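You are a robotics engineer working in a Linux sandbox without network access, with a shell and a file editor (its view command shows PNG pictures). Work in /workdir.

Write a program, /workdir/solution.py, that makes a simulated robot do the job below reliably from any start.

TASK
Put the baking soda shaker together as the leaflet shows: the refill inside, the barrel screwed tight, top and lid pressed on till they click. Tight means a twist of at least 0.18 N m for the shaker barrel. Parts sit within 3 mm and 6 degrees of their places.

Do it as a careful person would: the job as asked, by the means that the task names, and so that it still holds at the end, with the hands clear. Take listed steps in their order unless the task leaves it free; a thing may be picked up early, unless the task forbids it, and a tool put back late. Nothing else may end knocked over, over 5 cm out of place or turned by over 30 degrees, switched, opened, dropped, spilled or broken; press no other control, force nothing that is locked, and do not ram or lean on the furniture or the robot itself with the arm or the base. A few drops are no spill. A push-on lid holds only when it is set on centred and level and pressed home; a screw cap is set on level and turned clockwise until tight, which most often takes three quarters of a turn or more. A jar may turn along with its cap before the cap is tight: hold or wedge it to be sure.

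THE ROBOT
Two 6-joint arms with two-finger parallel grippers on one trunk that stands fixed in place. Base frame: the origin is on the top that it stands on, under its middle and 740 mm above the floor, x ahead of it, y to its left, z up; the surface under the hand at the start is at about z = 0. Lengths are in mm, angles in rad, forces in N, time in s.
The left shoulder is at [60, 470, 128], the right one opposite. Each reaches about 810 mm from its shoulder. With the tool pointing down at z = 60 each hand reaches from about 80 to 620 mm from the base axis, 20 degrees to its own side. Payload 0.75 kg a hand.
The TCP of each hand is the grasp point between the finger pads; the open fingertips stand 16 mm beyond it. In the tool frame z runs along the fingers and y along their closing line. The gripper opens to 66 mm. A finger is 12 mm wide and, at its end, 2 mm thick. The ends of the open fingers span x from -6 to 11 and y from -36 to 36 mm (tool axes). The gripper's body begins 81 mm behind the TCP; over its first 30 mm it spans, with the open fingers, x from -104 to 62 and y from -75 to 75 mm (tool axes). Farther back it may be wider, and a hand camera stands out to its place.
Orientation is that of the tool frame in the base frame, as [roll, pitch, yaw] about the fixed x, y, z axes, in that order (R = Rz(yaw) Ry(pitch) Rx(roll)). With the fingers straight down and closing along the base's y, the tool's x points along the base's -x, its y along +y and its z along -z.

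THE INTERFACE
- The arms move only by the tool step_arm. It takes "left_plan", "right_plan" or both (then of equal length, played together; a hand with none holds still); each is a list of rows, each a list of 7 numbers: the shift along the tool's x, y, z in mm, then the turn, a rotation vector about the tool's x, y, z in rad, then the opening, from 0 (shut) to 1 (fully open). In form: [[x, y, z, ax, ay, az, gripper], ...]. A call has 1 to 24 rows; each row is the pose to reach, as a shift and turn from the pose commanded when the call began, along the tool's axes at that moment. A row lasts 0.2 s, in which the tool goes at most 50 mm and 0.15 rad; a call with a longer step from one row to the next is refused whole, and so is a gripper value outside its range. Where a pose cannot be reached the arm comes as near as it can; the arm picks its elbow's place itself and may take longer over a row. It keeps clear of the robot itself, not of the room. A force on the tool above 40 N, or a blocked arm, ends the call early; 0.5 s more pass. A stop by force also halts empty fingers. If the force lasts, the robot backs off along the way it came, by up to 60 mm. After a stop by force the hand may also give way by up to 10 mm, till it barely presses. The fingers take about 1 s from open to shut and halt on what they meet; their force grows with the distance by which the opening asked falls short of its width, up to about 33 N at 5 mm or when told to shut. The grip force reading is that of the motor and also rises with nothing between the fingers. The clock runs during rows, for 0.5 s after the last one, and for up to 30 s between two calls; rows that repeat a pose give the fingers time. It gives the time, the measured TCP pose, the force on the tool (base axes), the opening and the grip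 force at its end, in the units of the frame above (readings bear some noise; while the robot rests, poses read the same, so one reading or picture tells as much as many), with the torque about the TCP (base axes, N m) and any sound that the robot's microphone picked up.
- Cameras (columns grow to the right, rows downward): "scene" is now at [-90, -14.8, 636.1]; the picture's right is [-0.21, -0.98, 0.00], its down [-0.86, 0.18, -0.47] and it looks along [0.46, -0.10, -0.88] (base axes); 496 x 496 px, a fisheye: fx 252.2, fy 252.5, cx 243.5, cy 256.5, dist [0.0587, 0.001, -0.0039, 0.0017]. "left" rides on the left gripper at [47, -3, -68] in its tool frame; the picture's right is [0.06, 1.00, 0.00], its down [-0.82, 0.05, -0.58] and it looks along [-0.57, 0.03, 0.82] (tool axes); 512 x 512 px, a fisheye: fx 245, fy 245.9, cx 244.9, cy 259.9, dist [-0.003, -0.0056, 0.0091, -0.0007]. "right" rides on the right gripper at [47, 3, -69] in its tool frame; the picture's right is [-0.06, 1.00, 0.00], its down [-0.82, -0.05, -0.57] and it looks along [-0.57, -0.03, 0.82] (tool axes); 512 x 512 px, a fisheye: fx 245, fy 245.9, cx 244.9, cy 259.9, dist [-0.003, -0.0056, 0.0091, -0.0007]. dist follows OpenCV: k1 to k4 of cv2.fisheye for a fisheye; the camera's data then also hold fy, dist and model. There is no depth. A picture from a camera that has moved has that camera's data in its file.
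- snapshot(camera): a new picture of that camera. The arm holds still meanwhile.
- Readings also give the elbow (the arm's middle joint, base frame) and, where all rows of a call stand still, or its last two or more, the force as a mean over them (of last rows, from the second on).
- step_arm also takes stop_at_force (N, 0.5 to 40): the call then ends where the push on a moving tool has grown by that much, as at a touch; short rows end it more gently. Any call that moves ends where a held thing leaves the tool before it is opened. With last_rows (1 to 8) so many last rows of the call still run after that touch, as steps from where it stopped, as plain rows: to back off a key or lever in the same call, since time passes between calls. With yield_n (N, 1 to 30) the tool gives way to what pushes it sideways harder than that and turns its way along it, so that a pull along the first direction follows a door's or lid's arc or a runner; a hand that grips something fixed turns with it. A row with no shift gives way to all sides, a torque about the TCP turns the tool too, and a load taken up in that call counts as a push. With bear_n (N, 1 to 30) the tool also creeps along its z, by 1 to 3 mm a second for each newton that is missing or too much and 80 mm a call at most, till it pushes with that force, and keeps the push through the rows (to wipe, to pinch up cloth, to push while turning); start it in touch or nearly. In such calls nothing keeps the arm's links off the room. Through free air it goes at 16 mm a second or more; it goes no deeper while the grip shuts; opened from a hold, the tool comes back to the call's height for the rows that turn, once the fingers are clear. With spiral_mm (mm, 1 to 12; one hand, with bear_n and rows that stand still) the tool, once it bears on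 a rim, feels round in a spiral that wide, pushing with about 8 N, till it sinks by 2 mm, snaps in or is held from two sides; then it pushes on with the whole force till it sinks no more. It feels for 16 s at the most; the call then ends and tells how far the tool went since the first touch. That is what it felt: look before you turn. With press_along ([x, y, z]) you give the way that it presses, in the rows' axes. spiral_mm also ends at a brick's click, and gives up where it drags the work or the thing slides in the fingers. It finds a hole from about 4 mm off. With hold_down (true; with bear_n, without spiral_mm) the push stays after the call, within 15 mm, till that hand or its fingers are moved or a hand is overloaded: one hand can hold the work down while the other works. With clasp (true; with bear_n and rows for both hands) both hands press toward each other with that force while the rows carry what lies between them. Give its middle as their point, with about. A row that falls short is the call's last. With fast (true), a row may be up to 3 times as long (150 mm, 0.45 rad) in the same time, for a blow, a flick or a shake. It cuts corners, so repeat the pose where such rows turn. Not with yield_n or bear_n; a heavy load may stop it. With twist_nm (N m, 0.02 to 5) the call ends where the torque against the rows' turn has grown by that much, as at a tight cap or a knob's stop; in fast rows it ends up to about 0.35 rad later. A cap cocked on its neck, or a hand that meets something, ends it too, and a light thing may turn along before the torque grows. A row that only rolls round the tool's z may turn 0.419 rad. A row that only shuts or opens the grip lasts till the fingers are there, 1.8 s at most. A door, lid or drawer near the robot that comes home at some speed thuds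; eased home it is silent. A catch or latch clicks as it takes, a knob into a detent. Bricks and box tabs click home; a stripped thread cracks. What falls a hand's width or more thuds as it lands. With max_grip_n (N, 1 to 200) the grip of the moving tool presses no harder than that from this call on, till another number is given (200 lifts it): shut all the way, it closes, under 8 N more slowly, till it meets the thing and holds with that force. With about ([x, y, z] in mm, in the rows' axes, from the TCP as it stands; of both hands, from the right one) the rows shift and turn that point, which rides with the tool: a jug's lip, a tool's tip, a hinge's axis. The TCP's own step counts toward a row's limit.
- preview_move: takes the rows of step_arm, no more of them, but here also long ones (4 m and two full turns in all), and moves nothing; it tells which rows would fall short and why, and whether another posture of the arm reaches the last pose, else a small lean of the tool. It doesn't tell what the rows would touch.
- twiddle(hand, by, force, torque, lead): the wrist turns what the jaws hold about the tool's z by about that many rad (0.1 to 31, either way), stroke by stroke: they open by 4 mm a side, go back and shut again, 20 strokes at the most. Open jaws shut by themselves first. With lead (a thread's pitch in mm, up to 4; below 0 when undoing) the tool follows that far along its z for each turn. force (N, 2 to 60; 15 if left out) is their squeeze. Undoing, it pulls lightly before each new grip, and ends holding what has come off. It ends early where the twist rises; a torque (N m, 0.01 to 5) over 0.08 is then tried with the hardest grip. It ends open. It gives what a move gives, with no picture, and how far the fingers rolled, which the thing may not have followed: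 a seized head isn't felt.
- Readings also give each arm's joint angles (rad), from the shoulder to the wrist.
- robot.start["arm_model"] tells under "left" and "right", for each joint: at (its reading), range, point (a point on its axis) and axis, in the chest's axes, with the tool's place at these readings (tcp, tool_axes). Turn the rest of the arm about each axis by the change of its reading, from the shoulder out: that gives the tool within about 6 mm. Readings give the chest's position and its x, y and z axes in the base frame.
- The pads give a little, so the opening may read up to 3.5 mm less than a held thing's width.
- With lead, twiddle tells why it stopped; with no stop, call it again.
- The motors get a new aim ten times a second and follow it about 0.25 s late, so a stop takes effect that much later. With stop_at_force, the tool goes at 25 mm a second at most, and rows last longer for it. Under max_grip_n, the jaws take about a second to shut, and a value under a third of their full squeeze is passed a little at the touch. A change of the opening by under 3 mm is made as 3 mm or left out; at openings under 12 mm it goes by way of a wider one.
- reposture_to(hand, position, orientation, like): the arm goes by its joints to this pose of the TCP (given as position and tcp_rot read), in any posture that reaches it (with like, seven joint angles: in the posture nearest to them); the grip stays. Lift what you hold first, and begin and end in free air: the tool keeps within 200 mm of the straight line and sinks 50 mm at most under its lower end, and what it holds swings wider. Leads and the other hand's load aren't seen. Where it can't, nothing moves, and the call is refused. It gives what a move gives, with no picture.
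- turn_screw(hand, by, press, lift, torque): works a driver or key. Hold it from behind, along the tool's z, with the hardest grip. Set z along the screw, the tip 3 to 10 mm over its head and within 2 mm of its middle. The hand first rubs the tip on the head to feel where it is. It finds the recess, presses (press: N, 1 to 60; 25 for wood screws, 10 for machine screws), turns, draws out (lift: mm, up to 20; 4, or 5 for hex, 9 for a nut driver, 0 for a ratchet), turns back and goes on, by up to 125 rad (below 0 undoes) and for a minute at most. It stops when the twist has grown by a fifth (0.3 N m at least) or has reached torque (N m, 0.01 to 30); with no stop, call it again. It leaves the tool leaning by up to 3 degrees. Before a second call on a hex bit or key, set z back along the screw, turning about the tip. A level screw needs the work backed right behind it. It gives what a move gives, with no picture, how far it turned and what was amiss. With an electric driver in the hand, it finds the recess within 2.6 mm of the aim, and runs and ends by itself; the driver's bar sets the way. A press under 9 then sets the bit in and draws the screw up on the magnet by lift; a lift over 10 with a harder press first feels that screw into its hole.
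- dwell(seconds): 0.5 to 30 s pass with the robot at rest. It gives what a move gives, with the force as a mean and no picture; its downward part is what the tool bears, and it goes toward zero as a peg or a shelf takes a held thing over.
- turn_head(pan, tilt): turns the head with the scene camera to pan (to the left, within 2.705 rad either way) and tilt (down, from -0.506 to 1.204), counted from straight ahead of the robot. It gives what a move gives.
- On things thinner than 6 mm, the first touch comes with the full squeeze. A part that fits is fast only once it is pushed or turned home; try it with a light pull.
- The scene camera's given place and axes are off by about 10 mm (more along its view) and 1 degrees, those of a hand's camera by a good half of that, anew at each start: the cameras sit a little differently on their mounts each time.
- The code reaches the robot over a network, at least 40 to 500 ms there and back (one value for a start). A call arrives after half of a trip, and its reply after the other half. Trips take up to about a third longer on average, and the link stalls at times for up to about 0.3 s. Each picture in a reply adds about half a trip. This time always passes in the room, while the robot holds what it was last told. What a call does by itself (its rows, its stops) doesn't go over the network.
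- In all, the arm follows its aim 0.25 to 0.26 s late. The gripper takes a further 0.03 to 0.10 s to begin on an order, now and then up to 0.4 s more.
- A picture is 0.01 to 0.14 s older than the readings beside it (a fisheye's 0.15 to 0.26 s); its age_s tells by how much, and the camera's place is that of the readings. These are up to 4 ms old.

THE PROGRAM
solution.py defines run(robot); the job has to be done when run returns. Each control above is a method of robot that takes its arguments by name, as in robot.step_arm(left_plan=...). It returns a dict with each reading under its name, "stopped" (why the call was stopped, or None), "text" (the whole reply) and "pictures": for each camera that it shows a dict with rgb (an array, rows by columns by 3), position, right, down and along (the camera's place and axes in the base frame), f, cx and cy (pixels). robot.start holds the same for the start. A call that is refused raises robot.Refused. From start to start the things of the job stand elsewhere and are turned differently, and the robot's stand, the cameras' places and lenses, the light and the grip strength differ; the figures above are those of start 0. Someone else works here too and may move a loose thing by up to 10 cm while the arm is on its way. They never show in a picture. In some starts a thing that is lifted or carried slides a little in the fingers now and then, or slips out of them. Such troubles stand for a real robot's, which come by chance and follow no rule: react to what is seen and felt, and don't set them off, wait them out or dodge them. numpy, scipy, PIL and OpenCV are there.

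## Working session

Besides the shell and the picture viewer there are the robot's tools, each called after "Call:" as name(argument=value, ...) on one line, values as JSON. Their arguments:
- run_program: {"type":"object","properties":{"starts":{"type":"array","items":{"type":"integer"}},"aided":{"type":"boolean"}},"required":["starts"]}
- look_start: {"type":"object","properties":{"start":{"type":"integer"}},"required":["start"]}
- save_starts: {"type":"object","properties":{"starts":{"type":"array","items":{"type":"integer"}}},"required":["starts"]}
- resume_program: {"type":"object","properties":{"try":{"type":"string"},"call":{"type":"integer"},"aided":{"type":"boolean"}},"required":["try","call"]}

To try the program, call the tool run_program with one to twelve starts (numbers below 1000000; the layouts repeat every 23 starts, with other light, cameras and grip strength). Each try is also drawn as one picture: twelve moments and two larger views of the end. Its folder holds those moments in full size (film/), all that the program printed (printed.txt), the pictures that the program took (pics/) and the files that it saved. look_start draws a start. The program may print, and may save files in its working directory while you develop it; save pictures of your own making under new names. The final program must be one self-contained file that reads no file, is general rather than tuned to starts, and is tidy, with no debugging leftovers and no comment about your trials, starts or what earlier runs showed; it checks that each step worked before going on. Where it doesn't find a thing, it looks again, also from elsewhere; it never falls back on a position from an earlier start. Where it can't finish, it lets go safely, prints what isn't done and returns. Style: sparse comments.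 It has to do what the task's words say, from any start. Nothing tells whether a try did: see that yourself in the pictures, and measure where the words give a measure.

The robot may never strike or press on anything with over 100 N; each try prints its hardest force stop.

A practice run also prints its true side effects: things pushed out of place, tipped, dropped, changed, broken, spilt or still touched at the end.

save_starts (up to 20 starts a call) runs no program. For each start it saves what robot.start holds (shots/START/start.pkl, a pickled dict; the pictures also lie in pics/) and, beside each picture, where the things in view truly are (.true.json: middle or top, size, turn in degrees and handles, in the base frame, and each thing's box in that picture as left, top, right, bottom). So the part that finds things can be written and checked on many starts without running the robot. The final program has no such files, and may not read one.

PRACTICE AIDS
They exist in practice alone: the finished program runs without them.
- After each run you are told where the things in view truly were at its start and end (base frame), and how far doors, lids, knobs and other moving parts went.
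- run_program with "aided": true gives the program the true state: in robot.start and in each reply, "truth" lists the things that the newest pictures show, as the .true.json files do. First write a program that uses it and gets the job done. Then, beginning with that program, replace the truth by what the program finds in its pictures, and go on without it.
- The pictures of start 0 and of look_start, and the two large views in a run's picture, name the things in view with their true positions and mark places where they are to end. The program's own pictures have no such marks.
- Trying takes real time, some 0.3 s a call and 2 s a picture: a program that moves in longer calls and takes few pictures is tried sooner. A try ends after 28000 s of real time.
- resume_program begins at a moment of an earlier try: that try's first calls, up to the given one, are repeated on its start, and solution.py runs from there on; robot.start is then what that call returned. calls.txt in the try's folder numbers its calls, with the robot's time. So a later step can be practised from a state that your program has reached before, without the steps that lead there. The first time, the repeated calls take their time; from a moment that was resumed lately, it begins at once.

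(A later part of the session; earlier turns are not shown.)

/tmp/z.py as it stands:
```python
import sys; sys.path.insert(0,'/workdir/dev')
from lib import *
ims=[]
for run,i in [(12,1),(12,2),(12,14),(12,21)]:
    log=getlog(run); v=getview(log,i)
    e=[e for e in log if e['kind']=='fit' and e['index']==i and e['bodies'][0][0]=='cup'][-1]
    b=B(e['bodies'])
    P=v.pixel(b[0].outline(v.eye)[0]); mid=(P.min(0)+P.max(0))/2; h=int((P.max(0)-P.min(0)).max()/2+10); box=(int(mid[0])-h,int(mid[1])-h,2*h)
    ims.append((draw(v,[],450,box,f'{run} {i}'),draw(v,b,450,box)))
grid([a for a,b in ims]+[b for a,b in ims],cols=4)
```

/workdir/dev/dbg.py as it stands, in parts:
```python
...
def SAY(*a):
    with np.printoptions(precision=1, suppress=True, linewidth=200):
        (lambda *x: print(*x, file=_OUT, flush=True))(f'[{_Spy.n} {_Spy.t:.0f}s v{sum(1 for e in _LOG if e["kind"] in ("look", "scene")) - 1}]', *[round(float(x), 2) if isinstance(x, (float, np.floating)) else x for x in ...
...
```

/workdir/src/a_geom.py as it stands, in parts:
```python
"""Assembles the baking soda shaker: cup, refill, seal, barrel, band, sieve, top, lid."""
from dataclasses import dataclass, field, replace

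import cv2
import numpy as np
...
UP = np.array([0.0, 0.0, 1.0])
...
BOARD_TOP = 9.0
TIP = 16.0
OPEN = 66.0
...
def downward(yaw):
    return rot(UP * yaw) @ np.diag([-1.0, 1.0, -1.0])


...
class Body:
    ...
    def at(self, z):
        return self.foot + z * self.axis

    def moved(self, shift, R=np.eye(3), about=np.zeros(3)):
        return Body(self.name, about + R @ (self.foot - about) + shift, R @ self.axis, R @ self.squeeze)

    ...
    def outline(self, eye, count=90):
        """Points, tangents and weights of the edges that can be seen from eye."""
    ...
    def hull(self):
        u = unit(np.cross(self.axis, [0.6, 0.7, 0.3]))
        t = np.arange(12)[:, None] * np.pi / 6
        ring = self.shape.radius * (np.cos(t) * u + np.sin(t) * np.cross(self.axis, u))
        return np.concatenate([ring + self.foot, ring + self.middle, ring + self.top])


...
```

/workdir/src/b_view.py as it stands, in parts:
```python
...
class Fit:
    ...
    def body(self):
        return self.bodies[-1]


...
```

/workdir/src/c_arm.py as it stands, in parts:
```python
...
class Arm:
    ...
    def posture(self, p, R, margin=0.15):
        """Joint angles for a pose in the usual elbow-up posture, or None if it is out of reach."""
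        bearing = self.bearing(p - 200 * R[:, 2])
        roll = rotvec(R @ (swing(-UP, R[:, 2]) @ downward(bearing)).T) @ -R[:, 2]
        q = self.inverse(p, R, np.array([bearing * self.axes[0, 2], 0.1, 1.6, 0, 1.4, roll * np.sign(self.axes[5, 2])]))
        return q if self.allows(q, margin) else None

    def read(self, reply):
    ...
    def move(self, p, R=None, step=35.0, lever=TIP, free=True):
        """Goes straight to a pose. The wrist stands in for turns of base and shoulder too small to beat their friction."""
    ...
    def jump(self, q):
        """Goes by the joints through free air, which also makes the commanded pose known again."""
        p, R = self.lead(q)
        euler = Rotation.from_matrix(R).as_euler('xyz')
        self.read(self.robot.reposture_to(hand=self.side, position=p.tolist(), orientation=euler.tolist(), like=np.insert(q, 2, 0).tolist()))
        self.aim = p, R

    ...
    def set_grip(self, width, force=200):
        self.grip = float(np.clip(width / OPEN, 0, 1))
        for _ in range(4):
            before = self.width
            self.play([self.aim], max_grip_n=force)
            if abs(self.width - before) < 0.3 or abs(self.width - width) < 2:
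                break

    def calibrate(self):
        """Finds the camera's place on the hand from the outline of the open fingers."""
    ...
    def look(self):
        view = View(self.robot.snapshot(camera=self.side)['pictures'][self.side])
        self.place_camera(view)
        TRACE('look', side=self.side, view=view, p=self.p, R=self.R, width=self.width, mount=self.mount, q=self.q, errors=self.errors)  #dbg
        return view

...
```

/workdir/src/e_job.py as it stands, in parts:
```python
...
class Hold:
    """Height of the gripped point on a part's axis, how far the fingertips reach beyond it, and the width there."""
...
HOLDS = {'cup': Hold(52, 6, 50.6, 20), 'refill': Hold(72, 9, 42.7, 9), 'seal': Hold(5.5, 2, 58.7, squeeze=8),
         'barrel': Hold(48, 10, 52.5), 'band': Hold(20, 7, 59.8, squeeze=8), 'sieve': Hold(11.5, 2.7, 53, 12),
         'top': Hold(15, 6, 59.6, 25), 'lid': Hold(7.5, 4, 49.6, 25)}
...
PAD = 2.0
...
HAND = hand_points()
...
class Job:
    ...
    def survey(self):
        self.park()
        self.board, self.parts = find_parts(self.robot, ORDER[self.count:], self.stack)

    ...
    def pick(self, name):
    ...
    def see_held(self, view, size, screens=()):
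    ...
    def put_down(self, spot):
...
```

```bash
cd /workdir; cat src/e_job.py
```

```text
@dataclass(frozen=True)
class Hold:
    """Height of the gripped point on a part's axis, how far the fingertips reach beyond it, and the width there."""
    height: float
    depth: float
    width: float
    force: float = 200
    squeeze: float = 0


HOLDS = {'cup': Hold(52, 6, 50.6, 20), 'refill': Hold(72, 9, 42.7, 9), 'seal': Hold(5.5, 2, 58.7, squeeze=8),
         'barrel': Hold(48, 10, 52.5), 'band': Hold(20, 7, 59.8, squeeze=8), 'sieve': Hold(11.5, 2.7, 53, 12),
         'top': Hold(15, 6, 59.6, 25), 'lid': Hold(7.5, 4, 49.6, 25)}
# Side play of the parts in the shaker, and for each the parts that it has to pass, with the height of its foot there.
PLAY = {'refill': 1.0, 'seal': 0.8, 'barrel': 0.2, 'band': 0.8, 'sieve': 0.8, 'top': 0.2, 'lid': 0.2}
GATES = {'refill': [('cup', 58)], 'seal': [('refill', 87), ('cup', 58)], 'barrel': [('refill', 87), ('refill', 74), ('cup', 58)],
         'band': [('barrel', 106)], 'sieve': [('barrel', 106)], 'top': [('sieve', 113.6)], 'lid': [('top', 124)]}
POSTS = np.array([[0.0, 0.0], [60.0, 470.0], [60.0, -470.0]])
PAD = 2.0


def hand_points():
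    fingers = [[x, side * y, TIP - t] for t in np.linspace(0, 97, 12) for x in (-6 - 0.32 * t, 2, 11 + 0.15 * t)
               for y in (OPEN / 2 + 1, min(OPEN / 2 + 3 + 0.45 * t, 75)) for side in (1, -1)]
    body = [[x, y, z] for x in np.linspace(-104, 62, 12) for y in np.linspace(-75, 75, 11) for z in (-81, -115)]
    camera = [[x, y, -52] for x in np.linspace(28, 76, 5) for y in np.linspace(-25, 25, 5)]
    return np.array(fingers + body + camera)


HAND = hand_points()


def grip_point(body, R):
    hold = HOLDS[body.name]
    return body.at(hold.height) - R @ [0 if body.name == 'barrel' else PAD, 0, TIP - hold.depth]


def hover_point(body, R, gap):
    p = grip_point(body, R)
    return p - R[:, 2] * (TIP - ((body.hull() - p) @ R[:, 2]).min() + gap)


class Job:
    def __init__(self, robot):
        self.robot = robot
        self.arms = [Arm(robot, side) for side in ('left', 'right')]
        self.parts, self.board = {}, None
        self.held = None
        self.site, self.cup, self.count = None, None, 0

    @property
    def stack(self):
        return [Body(name, self.cup.at(SHAPES[name].seat), self.cup.axis) for name in ORDER[:self.count]]

    @property
    def carried(self):
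        return self.arm.from_tool(self.held)

    # Getting about

    def room(self, p, R, without=None):
        """Distance of the hand, and of what it holds, from everything but the top that the parts stand on."""
        points = HAND if self.held is None else np.vstack([HAND, self.held.hull()])
        points = points @ R.T + p
        bodies = [body for body in [*self.parts.values(), *self.stack] if body.name != without]
        gaps = [body.distance(points).min() for body in bodies if norm((body.middle - p)[:2]) < 260]
        floor = points[:len(HAND)][HAND[:, 2] < -40, 2].min() - BOARD_TOP
        return min(floor, norm(points[:, None, :2] - POSTS).min() - 45, *gaps)

    def travel(self, p, R):
        """Rises as far as needed, crosses over and comes down to the pose."""
        arm = self.arm
        goal = arm.posture(p, R, 0.05)
        if goal is None:
            raise Failed(f'the {arm.side} hand cannot reach {np.round(p)}')
        lowest = HAND if self.held is None else np.vstack([HAND, self.held.hull()])
        best = None
        for height in range(50, 260, 20):
            first, last = np.r_[arm.p[:2], max(arm.p[2], height)], np.r_[p[:2], max(p[2], height)]
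            for bow in (0, 90):
                start = arm.inverse(first, arm.R, arm.q)
                if not arm.allows(start, 0.0):
                    continue
                middle = (first + last) / 2 + [bow, 0, 0]
                path = arm.line(middle, R, 45, start, (start + goal) / 2)
                rest = None if path is None else arm.line(last, R, 45, path[-1], goal)
                if rest is not None:
                    path = np.vstack([path, rest[1:]])
                    poses = [arm.forward(q)[:2] for q in path]
                    room = min(min(self.room(*pose), (lowest @ pose[1][2]).min() + pose[0][2] - BOARD_TOP) for pose in poses)
                    if best is None or room > best[0] + 2:
                        best = room, first, path
            if best and best[0] > 20:
                break
        if best is None or best[0] < 0:
            raise Failed(f'no free way to {np.round(p)}')
        _, first, path = best
        SAY('travel', arm.side, p, 'room', best[0], 'z', first[2], len(path))  #dbg
        if first[2] > arm.p[2] + 3:
            arm.move(first, step=25)
        if not arm.follow(np.vstack([arm.q, path[1:]]), rest=1):
            raise Failed(f'the {arm.side} hand was stopped on its way')
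        arm.move(p, R)

    def park(self):
        arm = self.arm
        p, R = np.array([300.0, 470.0 * arm.sign, 230.0]), downward(0.0)
        if norm(arm.p - p) > 30:
            self.travel(p, R)
        arm.jump(arm.posture(p, R))

    def use(self, arm):
        if arm is not self.arm:
            self.park()
            self.arm = arm

    def survey(self):
        self.park()
        self.board, self.parts = find_parts(self.robot, ORDER[self.count:], self.stack)

    # Picking up and putting down

    def best_grip(self, body, arms):
        edge = self.board.outward(body.middle) * (-48 < self.board.inside(body.middle) < 8)
        options = []
        for arm in arms:
            if abs(body.axis[2]) < 0.5:
                level = unit(np.cross(UP, body.axis))
                ways = [(-rot(-level * lean) @ body.axis, sign * level, abs(lean - 0.95)) for lean in (0.8, 0.95, 1.1) for sign in (1, -1)]
                turns = [(np.column_stack([np.cross(y, z), y, z]), 10 * cost) for z, y, cost in ways]
            else:
                turns = [(swing(UP, body.axis) @ downward(arm.bearing(body.foot) + roll) @ rot([0, lean, 0]), 2 * abs(roll) + 50 * abs(lean))
                         for roll in np.arange(-2.6, 2.61, 0.2) for lean in (0, -0.3, 0.3, -0.5, 0.5)]
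            for R, cost in turns:
                p = grip_point(body, R)
                room = self.room(p, R, body.name)
                cost += 25 * abs(R[:, 1] @ edge) + 40 * abs(R[2, 1]) + 0.03 * norm(p - arm.shoulder)
                options.append((min(room, 22) + 2 * min(room, 8) - cost, room, arm, R))
        for _, room, arm, R in sorted(options, key=lambda option: -option[0]):
            if room > -3 and all(arm.posture(p, R) is not None for p in (grip_point(body, R), hover_point(body, R, 45))):
                SAY('grip plan', body.name, arm.side, 'room', room, 'lean', angle(-R[:, 2], body.axis), 'q', arm.posture(grip_point(body, R), R))  #dbg
                return arm, R
        raise Failed(f'no way to grip the {body.name}')

    def find(self, guesses, shift, tilt):
        view = self.arm.look()
        fit = max((locate(view, [guess], shift, tilt) for guess in guesses), key=lambda fit: fit.merit)
        SAY('  find', fit.body.name, fit.matches[0], 'moved', fit.body.top - guesses[0].top, 'ang', angle(fit.body.axis, guesses[0].axis), 'tool', self.arm.to_tool(fit.body).foot, TRUE(fit.body.name))  #dbg
        if fit.matches[0] < 0.4:
            raise Failed(f'the {fit.body.name} is not where it was')
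        return fit.body

    def pick(self, name):
        surveyed, hold = self.parts[name], HOLDS[name]
        arm, R = self.best_grip(surveyed, self.arms)
        self.use(arm)
        self.travel(hover_point(surveyed, R, 35), R)
        guesses = [surveyed]
        if -36 < self.board.inside(surveyed.middle) < 10 and surveyed.axis[2] > 0.5:
            edge = np.cross(UP, self.board.outward(surveyed.middle))
            guesses = [surveyed.moved(0, rot(edge * lean) @ swing(surveyed.axis, UP), surveyed.top) for lean in (0, 0.2, 0.35)]
        body = self.find(guesses, 10, 4)
        if angle(body.axis, surveyed.axis) > 8:
            surveyed = self.parts[name] = body.moved(surveyed.top - body.top)
            _, R = self.best_grip(surveyed, [arm])
            self.travel(hover_point(body, R, 35), R)
        axis = surveyed.axis
        for gap in (10, 6):
            R, axis = swing(axis, body.axis) @ R, body.axis
            arm.settle(hover_point(body, R, gap), R, side=1.0 if gap < 10 else 9, height=4)
            body = self.find([body], 2, 2)
        for _ in range(4):
            arm.move(grip_point(body, R), R, step=6, free=False)
            body = self.find([body], 1.2, 1)
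            miss = (grip_point(body, arm.R) - arm.p) @ arm.R
            if abs(miss[0]) < 1.5 and abs(miss[1]) < 1.2 and abs(miss[2]) < min(1.0 + hold.depth / 5, 2.5):
                break
        SAY('  miss', miss)  #dbg
        arm.set_grip(hold.width - hold.squeeze if hold.squeeze else 0, hold.force)
        SAY('gripped', name, arm.width, arm.reply[arm.side + '_grip_force'])  #dbg
        held = arm.to_tool(body)
        held = held.moved(-held.at(hold.height) * [0, 1, 0], swing(held.axis, unit(held.axis * [1, 0, 1])), held.at(hold.height))
        self.held = replace(held, squeeze=np.array([0, max(1 - arm.width / hold.width, 0) * bool(hold.squeeze), 0]))
        del self.parts[name]
        arm.move(arm.p + 32 * UP, step=10)
        self.see_held(arm.look(), 1.5)

    def see_held(self, view, size, screens=()):
        arm, hold = self.arm, HOLDS[self.held.name]
        fit = locate(view, [self.carried], size * np.array([1, 0.2, 1.4]), size * np.array([0.3, 1.4, 0.1]), screens,
                     R=arm.R, pivot=self.carried.at(hold.height))
        self.held = arm.to_tool(fit.body)
        SAY('  held', self.held.name, fit.matches[0], 'foot', self.held.foot, 'axis', np.degrees(self.held.axis[:2]), 'w', arm.width)  #dbg
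        if arm.width < hold.width - hold.squeeze - 5 or fit.matches[0] < 0.3 and not screens:
            raise Dropped(f'the {self.held.name} is no longer in the fingers')

    def carry_pose(self, foot, axis, R):
        R = swing(R @ self.held.axis, axis) @ R
        return foot - R @ self.held.foot, R

    def free_spot(self, body):
        """A place on the board, clear of the other parts and of where the shaker is built."""
        spots = np.stack(np.meshgrid(np.arange(200, 460, 15), np.arange(-440, 441, 15), [BOARD_TOP]), -1).reshape(-1, 3)
        gaps = [norm((spots - other.middle)[:, :2]) for other in self.parts.values()] + [norm(spots - self.site) - 40]
        reach = norm((spots - self.arm.shoulder)[:, :2])
        score = np.minimum(np.min(gaps, 0), 115) - 0.08 * norm(spots - body.middle) - np.maximum(abs(reach - 360) - 110, 0)
        return spots[np.argmax(score - 1000 * (self.board.inside(spots) < 50))]

    def put_down(self, spot):
        arm, name = self.arm, self.held.name
        level = self.carry_pose(spot, UP, arm.R)[1]
        options = []
        for yaw in np.arange(-np.pi, np.pi, 0.2):
            p, R = self.carry_pose(spot, UP, rot(UP * yaw) @ level)
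            q = arm.posture(p, R)
            if q is not None and arm.posture(p + 60 * UP, R) is not None:
                options.append((min(self.room(p, R), 25) - 2 * abs(q[5]) - 4 * abs(q[3]), p, R))
        if not options:
            raise Failed(f'no way to put the {name} down')
        _, p, R = max(options, key=lambda option: option[0])
        self.travel(p + 25 * UP, R)
        self.see_held(arm.look(), 1.5)
        p, R = self.carry_pose(spot, UP, R)
        arm.move(p + 8 * UP, R, step=8)
        for _ in range(8):
            height = arm.p[2]
            arm.move(np.r_[p[:2], height - 6], R, step=3, free=False)
            SAY('  down', self.carried.foot, arm.force)  #dbg
            if arm.p[2] > height - 1.5 and self.carried.foot[2] < BOARD_TOP + 8:
                break
        body = self.carried
        self.release(body, 20)
        self.parts[name] = Body(name, np.r_[body.foot[:2], BOARD_TOP], UP)

    def release(self, body, gap):
        """Opens the fingers and draws them back till they are clear of the body."""
        arm = self.arm
        arm.set_grip(OPEN)
        self.held = None
        back = TIP - ((body.hull() - arm.p) @ arm.R[:, 2]).min() + gap
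        arm.move(arm.p - max(back, 0) * arm.R[:, 2], step=10, free=False)

    # The place for the shaker

    def choose_site(self):
        """A place that both hands reach, and the parts that have to be cleared from it."""
        best = None
        for x in range(200, 301, 10):
            for y in range(-60, 61, 10):
                site = np.array([x, y, BOARD_TOP])
                reach = max(norm((site - arm.shoulder)[:2]) for arm in self.arms)
                gaps = {name: norm((body.middle - site)[:2]) - (90 if name in ORDER[1:4] else 122)
                        for name, body in self.parts.items() if name != 'cup'}
                blocking = [name for name, gap in gaps.items() if gap < 0]
                cost = 40 * len(blocking) + 0.2 * reach - 0.3 * min(15, *(gap for gap in gaps.values() if gap >= 0))
                if reach < 525 and self.board.inside(site) > 42 and (best is None or cost < best[0]):
                    best = cost, site, blocking
        SAY('site', best)  #dbg
        return best[1:]

    def tune(self, arm):
        """Looks at the standing cup from all round, to learn the errors of this arm's readings."""
        self.use(arm)
        sightings, cup, bearing = [], self.cup, arm.bearing(self.cup.foot)
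        for roll, back, side, gap in ((0, 15, 0, 40), (0, 0, 0, 8), (0, 75, 0, 5), (0, 45, 40, 25), (0, 45, -40, 25), (0, 40, 0, 70),
                                      (-1.6, 0, 0, 15), (-1.6, 50, 0, 15), (1.6, 0, 0, 15), (1.6, 50, 0, 15)):
            R = downward(bearing + roll * arm.sign)
            p = cup.top + R @ [back, side, -TIP - gap]
            if arm.posture(p, R) is not None and self.room(p, R, 'cup') > 12:
                self.travel(p, R) if not sightings else arm.move(p, R)
                cup = self.find([cup], *((3, 1.5) if sightings else (10, 4)))
                sightings.append((arm.q, arm.to_tool(cup)))
        if len(sightings) < 4 or not arm.tune(sightings, self.cup):
            raise Failed(f'the {arm.side} camera does not make out the cup')

    def set_cup(self):
        self.site, blocking = self.choose_site()
        for name in blocking:
            self.pick(name)
            self.put_down(self.free_spot(self.carried))
        self.pick('cup')
        self.put_down(self.site)
        self.survey()
        self.cup = self.parts.pop('cup')
        self.count = 1
        for arm in self.arms[::-1]:
            self.tune(arm)

    # Building it

    def see_stack(self, view, shift, tilt):
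        stack = self.stack
        own = [(PLAY.get(body.name, 0.01), 0.4, 0.2) for body in stack]
        fit = locate(view, stack, shift, tilt, [] if self.held is None else [self.carried], own=own)
        SAY('  stack', np.round(fit.matches, 2).tolist(), 'moved', (fit.bodies[0].top - self.cup.top) @ self.arm.R, 'cup', fit.bodies[0].foot, np.degrees(fit.bodies[0].axis[:2]), 'side', np.array([norm(across(b.foot - fit.bodies[0].foot, self.cup.axis)) for b in fit.bodies]))  #dbg
        self.cup = fit.bodies[0]
        return fit

    def level(self, body):
        return (body.foot - self.cup.foot) @ self.cup.axis

    def lower(self, centre, level, **options):
        """Brings the held part's foot to a level over the cup's foot, on the upright line through centre."""
        foot = centre + self.cup.axis * (level - (centre - self.cup.foot) @ self.cup.axis)
        self.arm.move(*self.carry_pose(foot, unit(self.cup.axis + UP), self.arm.R), lever=self.held.foot[2], **options)

    def thread(self, target, level, enter):
        """Centres the held part just over the target and, if it is to enter, lowers it till it has."""
        arm, goal = self.arm, level + 4
        for _ in range(14):
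            self.lower(self.centres[target], goal, step=12 if goal > level else 3, free=goal > level + 3.5)
            view = arm.look()
            self.see_held(view, 0.6, self.stack)
            self.centres = {body.name: body.top for body in self.see_stack(view, 0.6, 0.3).bodies}
            gap, off = self.level(self.carried) - level, across(self.carried.foot - self.centres[target], self.cup.axis)
            SAY('  gate', target, 'goal', goal - level, 'gap', gap, 'off', off @ arm.R, 'F', arm.force, REL(self.held.name))  #dbg
            centred = norm(off) < (0.7 if gap > 0.5 else 1.1) and gap < 6
            if gap < -2.5 and enter or centred and gap < 2 and not enter:
                return
            goal = level + (min(gap, 1) - 5 if enter else -0.5) if centred else level + 3
        raise Failed(f'the {self.held.name} does not go over the {target}')

    def sink(self):
        """Lowers the held part till it rests on something."""
        seat, centre = self.held.shape.seat, self.carried.foot
        for _ in range(6):
            level = self.level(self.carried)
            self.lower(centre, max(level - 25, min(seat, level - 5)), step=4, free=False)
            SAY('  sink', self.level(self.carried), 'F', self.arm.force, REL(self.held.name))  #dbg
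            if self.level(self.carried) > level - 1.5 or self.level(self.carried) < seat + 0.5:
                break

    def upright_posture(self):
        """Joint angles that keep the held part at its level, upright and over the middle of the cup."""
        return self.arm.inverse(*self.carry_pose(self.cup.at(self.level(self.carried)), UP, self.arm.R), self.arm.q)

    def screw(self):
        arm = self.arm
        for stroke in range(5):
            q = self.upright_posture()
            arm.follow([arm.q, q, q, q], [0, 8, 16])
            rolls = np.arange(q[5], arm.limits[5, 0] + 0.2, -0.14)
            for first in range(0, len(rolls) - 1, 7):
                path = [np.r_[q[:5], roll] for roll in rolls[first:first + 8]]
                tight = not arm.follow(path, 16, twist_nm=0.3)
                self.robot.snapshot(camera='scene')  #dbg
                SAY('  screw', arm.q[5], 'level', self.level(self.carried), 'tilt', np.degrees(arm.R[:2, 2]), 'F', arm.force, 'T', arm.torque.tolist(), REL('barrel'), TRUE('barrel'), TRUE('cup'))  #dbg
                if tight:
                    break
            arm.follow([arm.q] * 4, [10, 5, 0])
            if tight:
                return
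            barrel = self.carried
            arm.set_grip(OPEN)
            held, self.held = self.held, None
            arm.follow([arm.q, np.r_[arm.q[:5], arm.q[5] + 2.7], np.r_[arm.q[:5], arm.limits[5, 1] - 0.25]], rest=1)
            for _ in range(2):
                barrel = self.find([barrel], 1.5, 1)
                R = swing(arm.R[:, 2], -UP) @ arm.R
                arm.settle(grip_point(barrel, R), R)
            arm.set_grip(0)
            self.see_stack(arm.look(), 1.5, 0.5)
            self.held = arm.to_tool(barrel)
            self.see_held(arm.look(), 1, self.stack)
        raise Failed('the barrel does not get tight')

    def press(self):
        arm, push = self.arm, 0
        q = self.upright_posture()
        arm.heard = ''
        for force in (10, 16, 22, 28, 33):
            arm.follow([q] * 5, np.linspace(push, force, 4), rest=1)
            push = force
            self.robot.snapshot(camera='scene')  #dbg
            SAY('  press', force, 'level', self.level(self.carried), 'tilt', np.degrees(arm.R[:2, 2]), 'F', arm.force, arm.heard, REL(self.held.name), TRUE('cup'))  #dbg
            if 'click' in arm.heard:
                break
        arm.follow([arm.q] * 4, np.linspace(push, 0, 4)[1:])

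    def inspect(self):
        """Looks at the shaker from the side."""
        arm, top = self.arm, max((body.top for body in self.stack), key=lambda p: p[2])
        R = downward(arm.bearing(top))
        self.travel(top + R @ [75, 0, -TIP - 5], R)
        view = arm.look()
        fit = self.see_stack(view, 2.5, 0.7)
        *below, part = fit.bodies
        fit = locate(view, [part], 3, 3, below)
        SAY('INSPECT', part.name, fit.matches[0], 'level', self.level(fit.body), 'ang', angle(fit.body.axis, self.cup.axis), 'off', norm(across(fit.body.foot - self.cup.foot, self.cup.axis)), REL(part.name), TRUE('cup'))  #dbg
        if fit.matches[0] < 0.3 or abs(self.level(fit.body) - part.shape.seat) > 4:
            raise Failed(f'the {part.name} is not seated')

    def add(self, name):
        self.pick(name)
        arm = self.arm
        if angle(self.held.axis, -UP) > 12:
            self.put_down(self.free_spot(self.carried))
            self.pick(name)
            arm = self.arm
        height = max(self.level(body) + body.shape.height for body in self.stack)
        p, R = self.carry_pose(self.cup.at(height + 14), UP, downward(arm.bearing(self.cup.foot) + 1.8 * arm.sign))
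        self.travel(p - 50 * R[:, 0], R)
        view = arm.look()
        self.see_held(view, 1.5)
        self.centres = {body.name: body.top for body in self.see_stack(view, 2.5, 0.7).bodies}
        self.lower(self.centres[GATES[name][0][0]], height + 10)
        for target, level in GATES[name]:
            self.thread(target, level, not HOLDS[name].squeeze or target == 'refill')
        if not HOLDS[name].squeeze:
            self.sink()
        if name == 'barrel':
            self.screw()
        if name in ('top', 'lid'):
            self.press()
        self.release(max([self.carried, *self.stack], key=lambda body: body.top[2]), 12)
        self.count += 1
        self.inspect()


def run(robot):
    job = Job(robot)
    for arm in job.arms:
        arm.calibrate()
        arm.jump(arm.posture(np.array([300.0, 470.0 * arm.sign, 230.0]), downward(0.0)))
    robot.turn_head(pan=0, tilt=1.2)
    job.survey()
    for name in ORDER:
        for attempt in range(3):
            try:
                job.set_cup() if name == 'cup' else job.add(name)
                break
            except Failed as error:
                SAY('FAILED', name, error)  #dbg
                if not (isinstance(error, Dropped) or 'not where' in str(error)) or attempt == 2:
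                    raise
                job.arm.set_grip(OPEN)
                job.held = None
                job.arm.move(job.arm.p + 30 * UP)
                job.survey()
    job.park()
```

```bash
cd /workdir; cat dev/dbg.py dev/lib.py dev/show.py dev/z.py dev/truth.py dev/build.py; python3 dev/show.py 16 2 3 4 5 full
```

```text
import pickle as _pickle, traceback as _tb, time as _time, zlib as _zlib
_LOG = []
_OUT = open('say.txt', 'w')
def TRACE(kind, **k):
    if 'view' in k:
        v = k.pop('view')
        if kind in ('look', 'scene'):
            v.index = sum(1 for e in _LOG if e['kind'] in ('look', 'scene'))
            k['pic'] = dict(png=cv2.imencode('.png', v.rgb)[1], f=v.focal[0], fy=v.focal[1], cx=v.centre[0], cy=v.centre[1], dist=v.dist, position=v.eye, right=v.R[:, 0], down=v.R[:, 1], along=v.R[:, 2])
        k['index'] = getattr(v, 'index', None)
    for key, x in list(k.items()):
        if isinstance(x, (list, tuple)) and x and isinstance(x[0], Body): k[key] = [(b.name, b.foot, b.axis, b.squeeze) for b in x]
    _LOG.append(dict(kind=kind, call=_Spy.n, **k))
def SAY(*a):
    with np.printoptions(precision=1, suppress=True, linewidth=200):
        (lambda *x: print(*x, file=_OUT, flush=True))(f'[{_Spy.n} {_Spy.t:.0f}s v{sum(1 for e in _LOG if e["kind"] in ("look", "scene")) - 1}]', *[round(float(x), 2) if isinstance(x, (float, np.floating)) else x for x in a])
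NAMES={'shaker cup':'cup','baking soda refill':'refill','shaker seal':'seal','grip band':'band','lump sieve':'sieve','shaker barrel':'barrel','sprinkler top':'top','shaker lid':'lid','shaker board':'board','shaker leaflet':'leaflet'}
LONG={b:a for a,b in NAMES.items()}
def TRUE(n):
    t = _Spy.truth.get(LONG[n])
    return f"T({t['centre'][0]:.0f},{t['centre'][1]:.0f},{t['centre'][2]:.0f} t{t['tilt']} y{t['yaw']:.0f})" if t else ''
def REL(n):
    a, b = _Spy.truth.get(LONG[n]), _Spy.truth.get(LONG['cup'])
    return f"R({a['centre'][0]-b['centre'][0]:.0f},{a['centre'][1]-b['centre'][1]:.0f},{a['centre'][2]-b['centre'][2]+29-SHAPES[n].height/2:.1f} t{a['tilt']})" if a and b else ''
class _Spy:
    truth = {}
    n = 0; t = 0
    def __init__(s, robot): s._r = robot; s.start = robot.start; s.Refused = robot.Refused; s._truth(robot.start)
    def _truth(s, r):
        for t in r.get('truth') or []: s.truth[t['name']] = t
    def __getattr__(s, name):
        f = getattr(s._r, name)
        def call(**k):
            r = f(**k); _Spy.n += 1; _Spy.t = r.get('time_s', _Spy.t); s._truth(r)
            extra = [l for l in r['text'].split('\n') if not l.startswith(('time_s', 'left_', 'right_', 'chest', 'head', 'left joints', 'right joints', 'taken', 'stops so far', 'hardest press'))]
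            if extra or r['stopped']: SAY('  <', name, extra or r['stopped'])
            _LOG.append(dict(kind='call', call=_Spy.n, name=name, args=k, reply={a: b for a, b in r.items() if a not in ('pictures', 'text')}))
            return r
        return call
_run = run
def run(robot):
    _Spy.truth.clear(); _LOG.clear(); _Spy.n = 0
    t0 = _time.time(); c0 = _time.process_time()
    try: _run(_Spy(robot))
    except Exception: SAY(_tb.format_exc()); print(_tb.format_exc()[-300:])
    finally:
        _pickle.dump(_LOG, open('log.pkl', 'wb')); print('real', round(_time.time() - t0), 'cpu', round(_time.process_time() - c0))
import glob,pickle,sys,json
for _f in sorted(glob.glob('/workdir/src/*.py')): exec(compile(open(_f).read(),_f,'exec'))
def TRACE(*a,**k): pass
def SAY(*a): print(*a)
np.set_printoptions(suppress=True,linewidth=200,precision=1)
NAMES={'shaker cup':'cup','baking soda refill':'refill','shaker seal':'seal','grip band':'band','lump sieve':'sieve','shaker barrel':'barrel','sprinkler top':'top','shaker lid':'lid','shaker board':'board','shaker leaflet':'leaflet'}
def getlog(run):
    run,_,st=str(run).partition('.')
    if (run,st) not in _logs: _logs[run,st]=pickle.load(open(glob.glob(f'/workdir/runs/{int(run):03d}_start{st or "*"}')[0]+'/log.pkl','rb'))
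    return _logs[run,st]
_logs={}
def getview(log,i):
    e=[e for e in log if e['kind'] in('look','scene')][i]; p=dict(e['pic']); p['rgb']=cv2.imdecode(p['png'],1); v=View(p)
    if e['kind']=='look':
        a=Arm.__new__(Arm); a.p,a.R,a.width,a.mount=e['p'],e['R'],e['width'],e['mount']; a.place_camera(v); v.arm=a
    v.e=e; return v
def B(l): return [Body(*x) for x in l]
def draw(v,bodies,S=500,box=None,text='',screens=()):
    pts=[v.pixel(visible_edges(v,b,[*bodies,*screens],60)[0]) for b in bodies]
    if box is None:
        P=np.concatenate(pts+[np.zeros((0,2))])
        if len(P)<2: box=(0,0,512)
        else: mid=(P.min(0)+P.max(0))/2; h=int((P.max(0)-P.min(0)).max()/2+14); box=(int(mid[0])-h,int(mid[1])-h,2*h)
    x0,y0,w=box; k=S/w; M=np.array([[k,0,(0.5-x0)*k-0.5],[0,k,(0.5-y0)*k-0.5]])
    im=cv2.warpAffine(v.rgb,M,(S,S),flags=cv2.INTER_CUBIC); im=(255*(im/255.)**0.75).astype(np.uint8)
    for p,col in zip(pts,[(255,0,255),(0,255,0),(0,80,255),(255,128,0),(0,255,255)]*4):
        for q in p@M[:,:2].T+M[:,2]: cv2.circle(im,(int(q[0]*16),int(q[1]*16)),15,col,-1,cv2.LINE_AA,4)
    cv2.putText(im,text,(4,16),0,0.5,(0,0,0),3); cv2.putText(im,text,(4,16),0,0.5,(255,255,0),1)
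    return im
def grid(ims,path='/tmp/a.png',cols=4):
    S=ims[0].shape[0]; cols=min(cols,len(ims)); rows=(len(ims)+cols-1)//cols; M=np.zeros((rows*S,cols*S,3),np.uint8)
    for i,im in enumerate(ims): M[i//cols*S:(i//cols+1)*S,i%cols*S:(i%cols+1)*S]=im
    cv2.imwrite(path,M[...,::-1])
def plot(series,title='',W=800,H=190):
    im=np.full((H,W,3),255,np.uint8); A=np.concatenate([np.asarray(s,float) for s in series]); lo,hi=A.min(),A.max(); hi+=1e-6; pad=0.08*(hi-lo); lo-=pad; hi+=pad
    st=10**np.floor(np.log10((hi-lo)/3)); st*=1 if (hi-lo)/st<9 else 2 if (hi-lo)/st<16 else 5
    Y=lambda y:(H*(hi-np.asarray(y,float))/(hi-lo))
    for g in np.arange(np.ceil(lo/st),hi/st)*st: cv2.line(im,(0,int(Y(g))),(W,int(Y(g))),(220,220,220)); cv2.putText(im,'%g'%round(g,4),(0,int(Y(g))),0,0.35,(0,0,0))
    for s,c in zip(series,[(0,0,0),(255,0,0),(0,0,255),(0,150,0)]):
        P=np.stack([np.linspace(25,W-5,len(s)),Y(s)],1).astype(np.int32); cv2.polylines(im,[P],False,c,1,cv2.LINE_AA)
        for p in P: cv2.circle(im,tuple(map(int,p)),2,c,-1)
    cv2.putText(im,title,(W-150,14),0,0.5,(0,0,0)); im[-1]=0; return im
# usage: show.py RUN idx idx ... [full] [raw]  -> /tmp/a.png with fits drawn
import sys; sys.path.insert(0,'/workdir/dev')
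from lib import *
log=getlog(sys.argv[1]); ims=[]; idx=[]
for a in sys.argv[2:]:
    if a[0].isdigit(): idx+=list(range(int(a.split('-')[0]),int(a.split('-')[-1])+1))
S=400 if len(idx)>6 else 560
for i in idx:
    v=getview(log,i); fits=[e for e in log if e['kind']=='fit' and e['index']==i]
    last={tuple(b[0] for b in e['bodies']):e for e in fits}
    bodies=[b for e in last.values() for b in B(e['bodies'])]
    ims.append(draw(v,[] if 'raw' in sys.argv else bodies,S,(0,0,512) if 'full' in sys.argv else None,f"v{i} "+' '.join('%.2f'%m for e in last.values() for m in e['matches'])))
grid(ims,cols=4 if len(idx)>6 else 3)
import sys; sys.path.insert(0,'/workdir/dev')
from lib import *
ims=[]
for a in sys.argv[1:]:
    run,i,*n=a.split(':'); i=int(i)
    log=getlog(run); v=getview(log,i)
    e=[e for e in log if e['kind']=='fit' and e['index']==i and (not n or e['bodies'][0][0]==n[0])][-1]
    b=B(e['bodies'])
    P=np.concatenate([v.pixel(x.outline(v.eye)[0]) for x in b]); mid=(P.min(0)+P.max(0))/2; h=int((P.max(0)-P.min(0)).max()/2+10); box=(int(mid[0])-h,int(mid[1])-h,2*h)
    ims.append((draw(v,[],400,box,a),draw(v,b,400,box,' '.join('%.2f'%m for m in e['matches']))))
grid([a for a,b in ims]+[b for a,b in ims],cols=len(ims))
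def find_parts(robot, names, stack):
    robot.snapshot(camera='scene')
    b = robot.truth.get('shaker board') or dict(centre=[370, 30], yaw=-90)
    board = Board(np.array(b['centre'][:2], float), np.radians(b['yaw'] + 90))
    parts = {}
    for n in names:
        t = robot.truth[LONG[n]]; c = np.array(t['centre'], float)
        axis = UP if t['tilt'] < 3 else rot(np.cross(UP, board.outward(c)) * np.radians(t['tilt'])) @ UP
        parts[n] = Body(n, c - axis * SHAPES[n].height / 2, axis)
    return board, parts
import sys,glob
final='final' in sys.argv
extra=[a for a in sys.argv[1:] if a.endswith('.py')]
s=''.join(open(f).read() for f in sorted(glob.glob('/workdir/src/*.py')))
if final: s=''.join(l for l in s.splitlines(True) if not l.rstrip().endswith('#dbg'))
else: s+=''.join('\n'+open(f).read() for f in extra)+'\n'+open('/workdir/dev/dbg.py').read()
open('/workdir/solution.py','w').write(s); compile(s,'solution.py','exec'); print(len(s.splitlines()),'lines')
```

View /tmp/a.png

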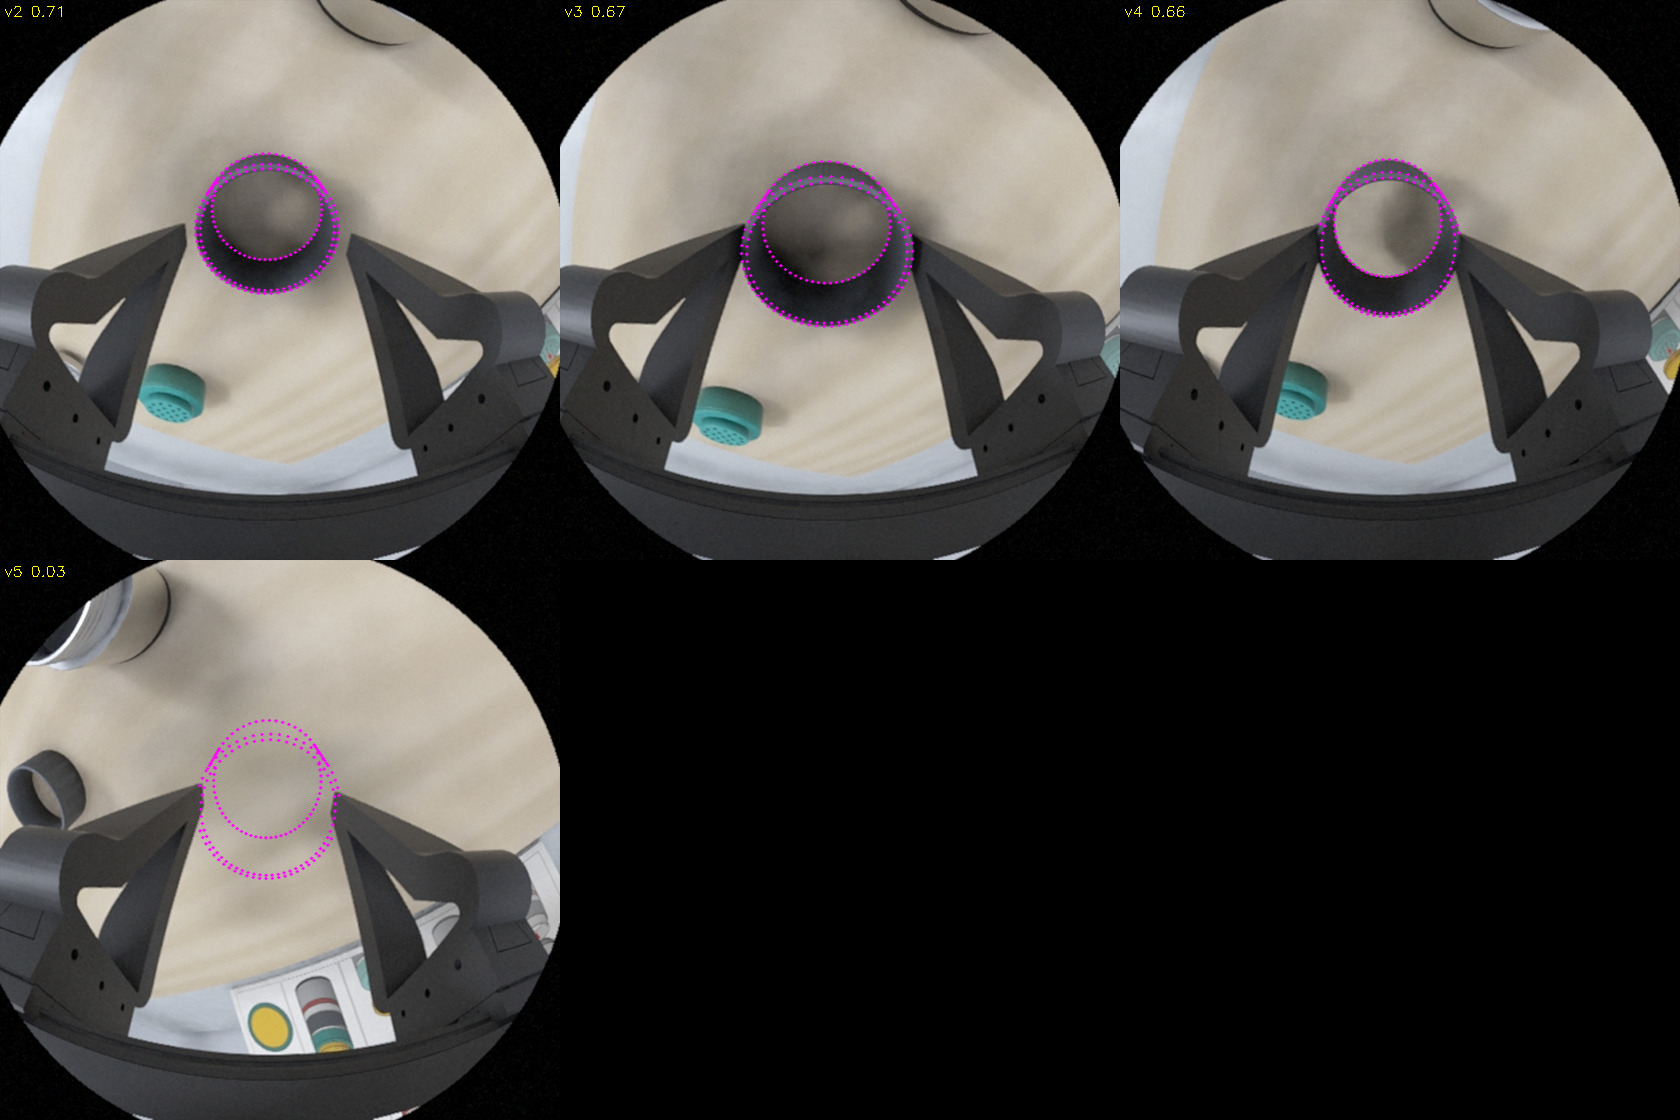

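```bash
cd /workdir; python3 - <<'E'
import re
s=open('src/e_job.py').read()
s=s.replace('''    force: float = 200
    squeeze: float = 0
''','''    force: float = 200
    squeeze: float = 0
    wall: float = 0

    @property
    def opening(self):
        return 18.0 if self.wall else OPEN
''')
s=s.replace("'band': Hold(20, 7, 59.8, squeeze=8)","'band': Hold(24, 4, 1.9, wall=29)")
s=s.replace('''def hand_points():
    fingers = [[x, side * y, TIP - t] for t in np.linspace(0, 97, 12) for x in (-6 - 0.32 * t, 2, 11 + 0.15 * t)
               for y in (OPEN / 2 + 1, min(OPEN / 2 + 3 + 0.45 * t, 75)) for side in (1, -1)]''','''@cache
def hand_points(opening=OPEN):
    fingers = [[x, side * y, TIP - t] for t in np.linspace(0, 97, 12) for x in (-6 - 0.32 * t, 2, 11 + 0.15 * t)
               for y in (opening / 2 + 1, min(opening / 2 + 3 + 0.45 * t, 75)) for side in (1, -1)]''')
s=s.replace('''HAND = hand_points()


''','')
s=s.replace("R @ [0 if body.name == 'barrel' else PAD, 0, TIP - hold.depth]","R @ [0 if body.name == 'barrel' else PAD, hold.wall, TIP - hold.depth]")
s=s.replace('''    def room(self, p, R, without=None):
        """Distance of the hand, and of what it holds, from everything but the top that the parts stand on."""
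        points = HAND if self.held is None else np.vstack([HAND, self.held.hull()])
        points = points @ R.T + p
''','''    def outline(self, opening=None):
        hand = hand_points(opening or round(self.arm.width))
        return hand if self.held is None else np.vstack([hand, self.held.hull()])

    def room(self, p, R, without=None):
        """Distance of the hand, and of what it holds, from everything but the top that the parts stand on."""
        local = self.outline(without and HOLDS[without].opening)
        points = local @ R.T + p
''')
s=s.replace("floor = points[:len(HAND)][HAND[:, 2] < -40, 2].min() - BOARD_TOP","floor = points[local[:, 2] < -50, 2].min() - BOARD_TOP")
s=s.replace("lowest = HAND if self.held is None else np.vstack([HAND, self.held.hull()])","lowest = self.outline()")
s=s.replace('''        axis = surveyed.axis
        for gap in (10, 6):''','''        axis = surveyed.axis
        arm.grip = hold.opening / OPEN
        for gap in (10, 6):''')
s=s.replace("held = held.moved(-held.at(hold.height) * [0, 1, 0], swing","held = held.moved((hold.wall - held.at(hold.height)) * [0, 1, 0], swing")
open('src/e_job.py','w').write(s)
s=open('src/a_geom.py').read()
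s=s.replace("from dataclasses import dataclass, field, replace\n","from dataclasses import dataclass, field, replace\nfrom functools import cache\n")
open('src/a_geom.py','w').write(s)
E
grep -n HAND src/e_job.py
cat > dev/e7.py <<'E'
def run(robot):
    job = Job(robot)
    for arm in job.arms:
        arm.calibrate()
        arm.jump(arm.posture(np.array([300.0, 470.0 * arm.sign, 230.0]), downward(0.0)))
    robot.turn_head(pan=0, tilt=1.2)
    job.survey()
    for name, hold in (('band', HOLDS['band']), ('seal', Hold(5.5, 2.5, 2.5, wall=28.15)), ('seal', Hold(5.5, 3, 58.7, squeeze=9.5))):
        HOLDS[name] = hold
        for attempt in range(2):
            try:
                job.pick(name)
                for k in range(4):
                    job.arm.read(robot.dwell(seconds=5))
                    job.see_held(job.arm.look(), 1.5)
                b = job.carried
                job.put_down(np.r_[b.foot[:2], 9])
                job.survey()
                break
            except Failed as e:
                SAY('FAILED', e)
                job.arm.set_grip(OPEN); job.held = None; job.arm.move(job.arm.p + 30 * UP); job.survey()
                if 'not where' not in str(e): break
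E
python3 dev/build.py dev/truth.py dev/e7.py
```

```text
1177 lines
```

Call:
run_program(starts=[19], aided=true)

```text
start 19: the program ran to its end; ended at 162 s after 101 calls; force stops 0; side effects: none; picture: runs/017_start19/film.png
truly, at the start (base frame, mm): shaker cup middle [254.0, 125.0, 38.0], turned 15.0 degrees; baking soda refill middle [256.0, 251.0, 50.0], turned 135.0 degrees; shaker seal middle [306.0, 396.0, 13.0], turned -92.0 degrees; grip band middle [280.0, 0.0, 23.0], turned -22.0 degrees; lump sieve middle [197.0, -228.0, 17.0], turned 31.0 degrees; shaker barrel middle [218.0, 374.0, 38.0], turned -32.0 degrees; sprinkler top middle [298.0, -173.0, 25.0], turned 11.0 degrees; shaker lid middle [109.0, 76.0, 6.0], turned -167.0 degrees; shaker board middle [357.0, 84.0, 5.0], turned -92.0 degrees; shaker leaflet middle [677.0, 80.0, 133.0], turned -90.0 degrees
truly, at the end (base frame, mm): shaker cup middle [254.0, 125.0, 38.0], turned 15.0 degrees; baking soda refill middle [256.0, 251.0, 50.0], turned 135.0 degrees; shaker seal middle [310.0, 398.0, 13.0], turned -93.0 degrees; grip band middle [281.0, -1.0, 23.0], turned -16.0 degrees; lump sieve middle [197.0, -228.0, 17.0], turned 31.0 degrees; shaker barrel middle [218.0, 374.0, 38.0], turned -32.0 degrees; sprinkler top middle [298.0, -173.0, 25.0], turned 11.0 degrees; shaker lid middle [109.0, 76.0, 6.0], turned -167.0 degrees; shaker board middle [357.0, 84.0, 5.0], turned -92.0 degrees
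real 180 cpu 8
```

```bash
cd /workdir; cat runs/017_start19/say.txt
```

```text
[7 8s v-1] grip plan band left room 43.18 lean 0.0 q [1.2 0.7 1.2 0.  1.3 0.1]
[7 8s v-1] travel left [254.6 -14.1  88. ] room 35.0 z 231.1 19
[10 14s v0]   find band 0.78 moved [10.2  6.4 -1.2] ang 3.84 tool [ 4.3 42.1 80.3] T(280,0,23 t0 y-22)
[12 16s v1]   find band 0.79 moved [-1.  -1.1  0.4] ang 0.39 tool [ 0.4 26.8 53. ] T(280,0,23 t0 y-22)
[14 17s v2]   find band 0.77 moved [-0.1 -0.1  0.2] ang 0.09 tool [ 2.3 30.1 49. ] T(280,0,23 t0 y-22)
[16 19s v3]   find band 0.76 moved [-0.2 -0.8  0.3] ang 0.05 tool [ 2.8 28.4 36.4] T(280,0,23 t0 y-22)
[16 19s v3]   miss [ 0.8 -0.7  0.4]
[17 21s v3] gripped band 1.9 33.0
[19 22s v4]   held band 0.78 foot [ 3.2 28.5 35.9] axis [0.  0.3] w 1.9
[21 29s v5]   held band 0.77 foot [ 3.2 28.4 35.8] axis [0.1 0.3] w 1.9
[23 35s v6]   held band 0.78 foot [ 3.2 28.4 35.8] axis [0.1 0.3] w 1.9
[25 41s v7]   held band 0.77 foot [ 3.2 28.4 35.8] axis [0.1 0.3] w 1.9
[27 48s v8]   held band 0.77 foot [ 3.2 28.4 35.8] axis [0.1 0.3] w 1.9
[27 48s v8] travel left [267.  -11.2  69.6] room 25.0 z 79.1 3
[30 51s v9]   held band 0.77 foot [ 3.2 28.4 35.8] axis [0.1 0.3] w 1.9
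[32 54s v9]   down [288.8   5.6  11.9] [-4.9 12.  -1.2]
[33 55s v9]   down [288.9   5.1   8.2] [ 3.3 -9.3  4.5]
[34 56s v9]   down [289.4   3.2   7.2] [-5.5 12.   6. ]
[36 60s v9] travel left [300. 470. 230.] room 36.84 z 90.0 17
[41 67s v9] grip plan seal left room 32.17 lean 0.0 q [0.3 0.  2.3 0.  0.8 1.2]
[41 67s v9] travel left [329.4 380.3  68. ] room 35.0 z 233.8 16
[44 72s v10]   find seal 0.76 moved [2.7 9.  0.9] ang 3.14 tool [-6.9 35.  59.7] T(306,396,13 t0 y-92)
[46 74s v11]   find seal 0.76 moved [ 0.2 -1.7 -0.1] ang 1.08 tool [ 1.8 29.9 32.9] T(306,396,13 t0 y-92)
[49 77s v12]   find seal 0.76 moved [ 0.5 -0.2  0.2] ang 0.41 tool [ 1.2 28.  29.9] T(306,396,13 t0 y-92)
[51 78s v13]   find seal 0.79 moved [ 0.1 -0.6  0.3] ang 0.3 tool [ 2.6 27.6 19.4] T(306,396,13 t0 y-92)
[51 78s v13]   miss [ 0.6 -0.5  0.4]
[53 81s v13] gripped seal 2.2 32.9
[55 83s v14]   held seal 0.77 foot [ 3.6 27.8 18.9] axis [0.9 0.1] w 2.2
[57 89s v15]   held seal 0.77 foot [ 3.5 27.8 18.8] axis [1.1 0.5] w 2.2
[59 95s v16]   held seal 0.76 foot [ 3.5 27.7 18.6] axis [1.2 0.7] w 2.2
[61 101s v17]   held seal 0.77 foot [ 3.5 27.7 18.7] axis [1.2 0.9] w 2.2
[63 108s v18]   held seal 0.77 foot [ 3.5 27.7 18.6] axis [1.4 1.1] w 2.2
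[63 108s v18] travel left [333.2 386.   52. ] room 25.0 z 61.7 5
[66 111s v19]   held seal 0.76 foot [ 3.5 27.7 18.6] axis [1.1 1.2] w 2.2
[68 114s v19]   down [310.6 403.5  13.1] [ 0.5 -1.6  4.7]
[69 116s v19]   down [310.4 403.6   9.5] [-0.2 -0.4  8.8]
[70 117s v19]   down [310.5 403.2   8.5] [-8.2  1.8 17.2]
[72 120s v19] travel left [300. 470. 230.] room 36.82 z 70.0 13
[77 127s v19] grip plan seal left room 21.19 lean 0.0 q [ 0.3 -0.1  2.4 -0.   0.8 -2. ]
[77 127s v19] travel left [306.7 395.5  68. ] room 32.61 z 229.7 33
[81 136s v20]   find seal 0.78 moved [ 0.6  6.9 -1.2] ang 3.45 tool [ 6.4 -5.2 59.7] T(308,397,13 t0 y-97)
[83 138s v21]   find seal 0.74 moved [ 1.  -2.   0.6] ang 0.87 tool [ 1.1  4.1 31.9] T(308,397,13 t0 y-97)
[87 142s v22]   find seal 0.72 moved [ 0.6 -0.2 -0.1] ang 0.08 tool [ 2.4  1.4 30.3] T(308,397,13 t0 y-97)
[89 144s v23]   find seal 0.7 moved [ 0.2 -0.4  0. ] ang 0.51 tool [ 1.  -0.7 20.5] T(308,397,13 t0 y-97)
[91 145s v24]   find seal 0.68 moved [-0.2 -0.1 -0.4] ang 0.11 tool [ 1.7 -0.5 19.7] T(308,397,13 t0 y-97)
[91 145s v24]   miss [-0.3 -0.5  1.2]
[92 147s v24] gripped seal 49.3 0.5
[94 149s v25]   held seal 0.26 foot [ 7.1 -0.7 22.1] axis [-7.  0.] w 49.0
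[94 149s v25] FAILED the seal is no longer in the fingers
[96 152s v25] travel left [300. 470. 230.] room 47.22 z 93.9 33
```

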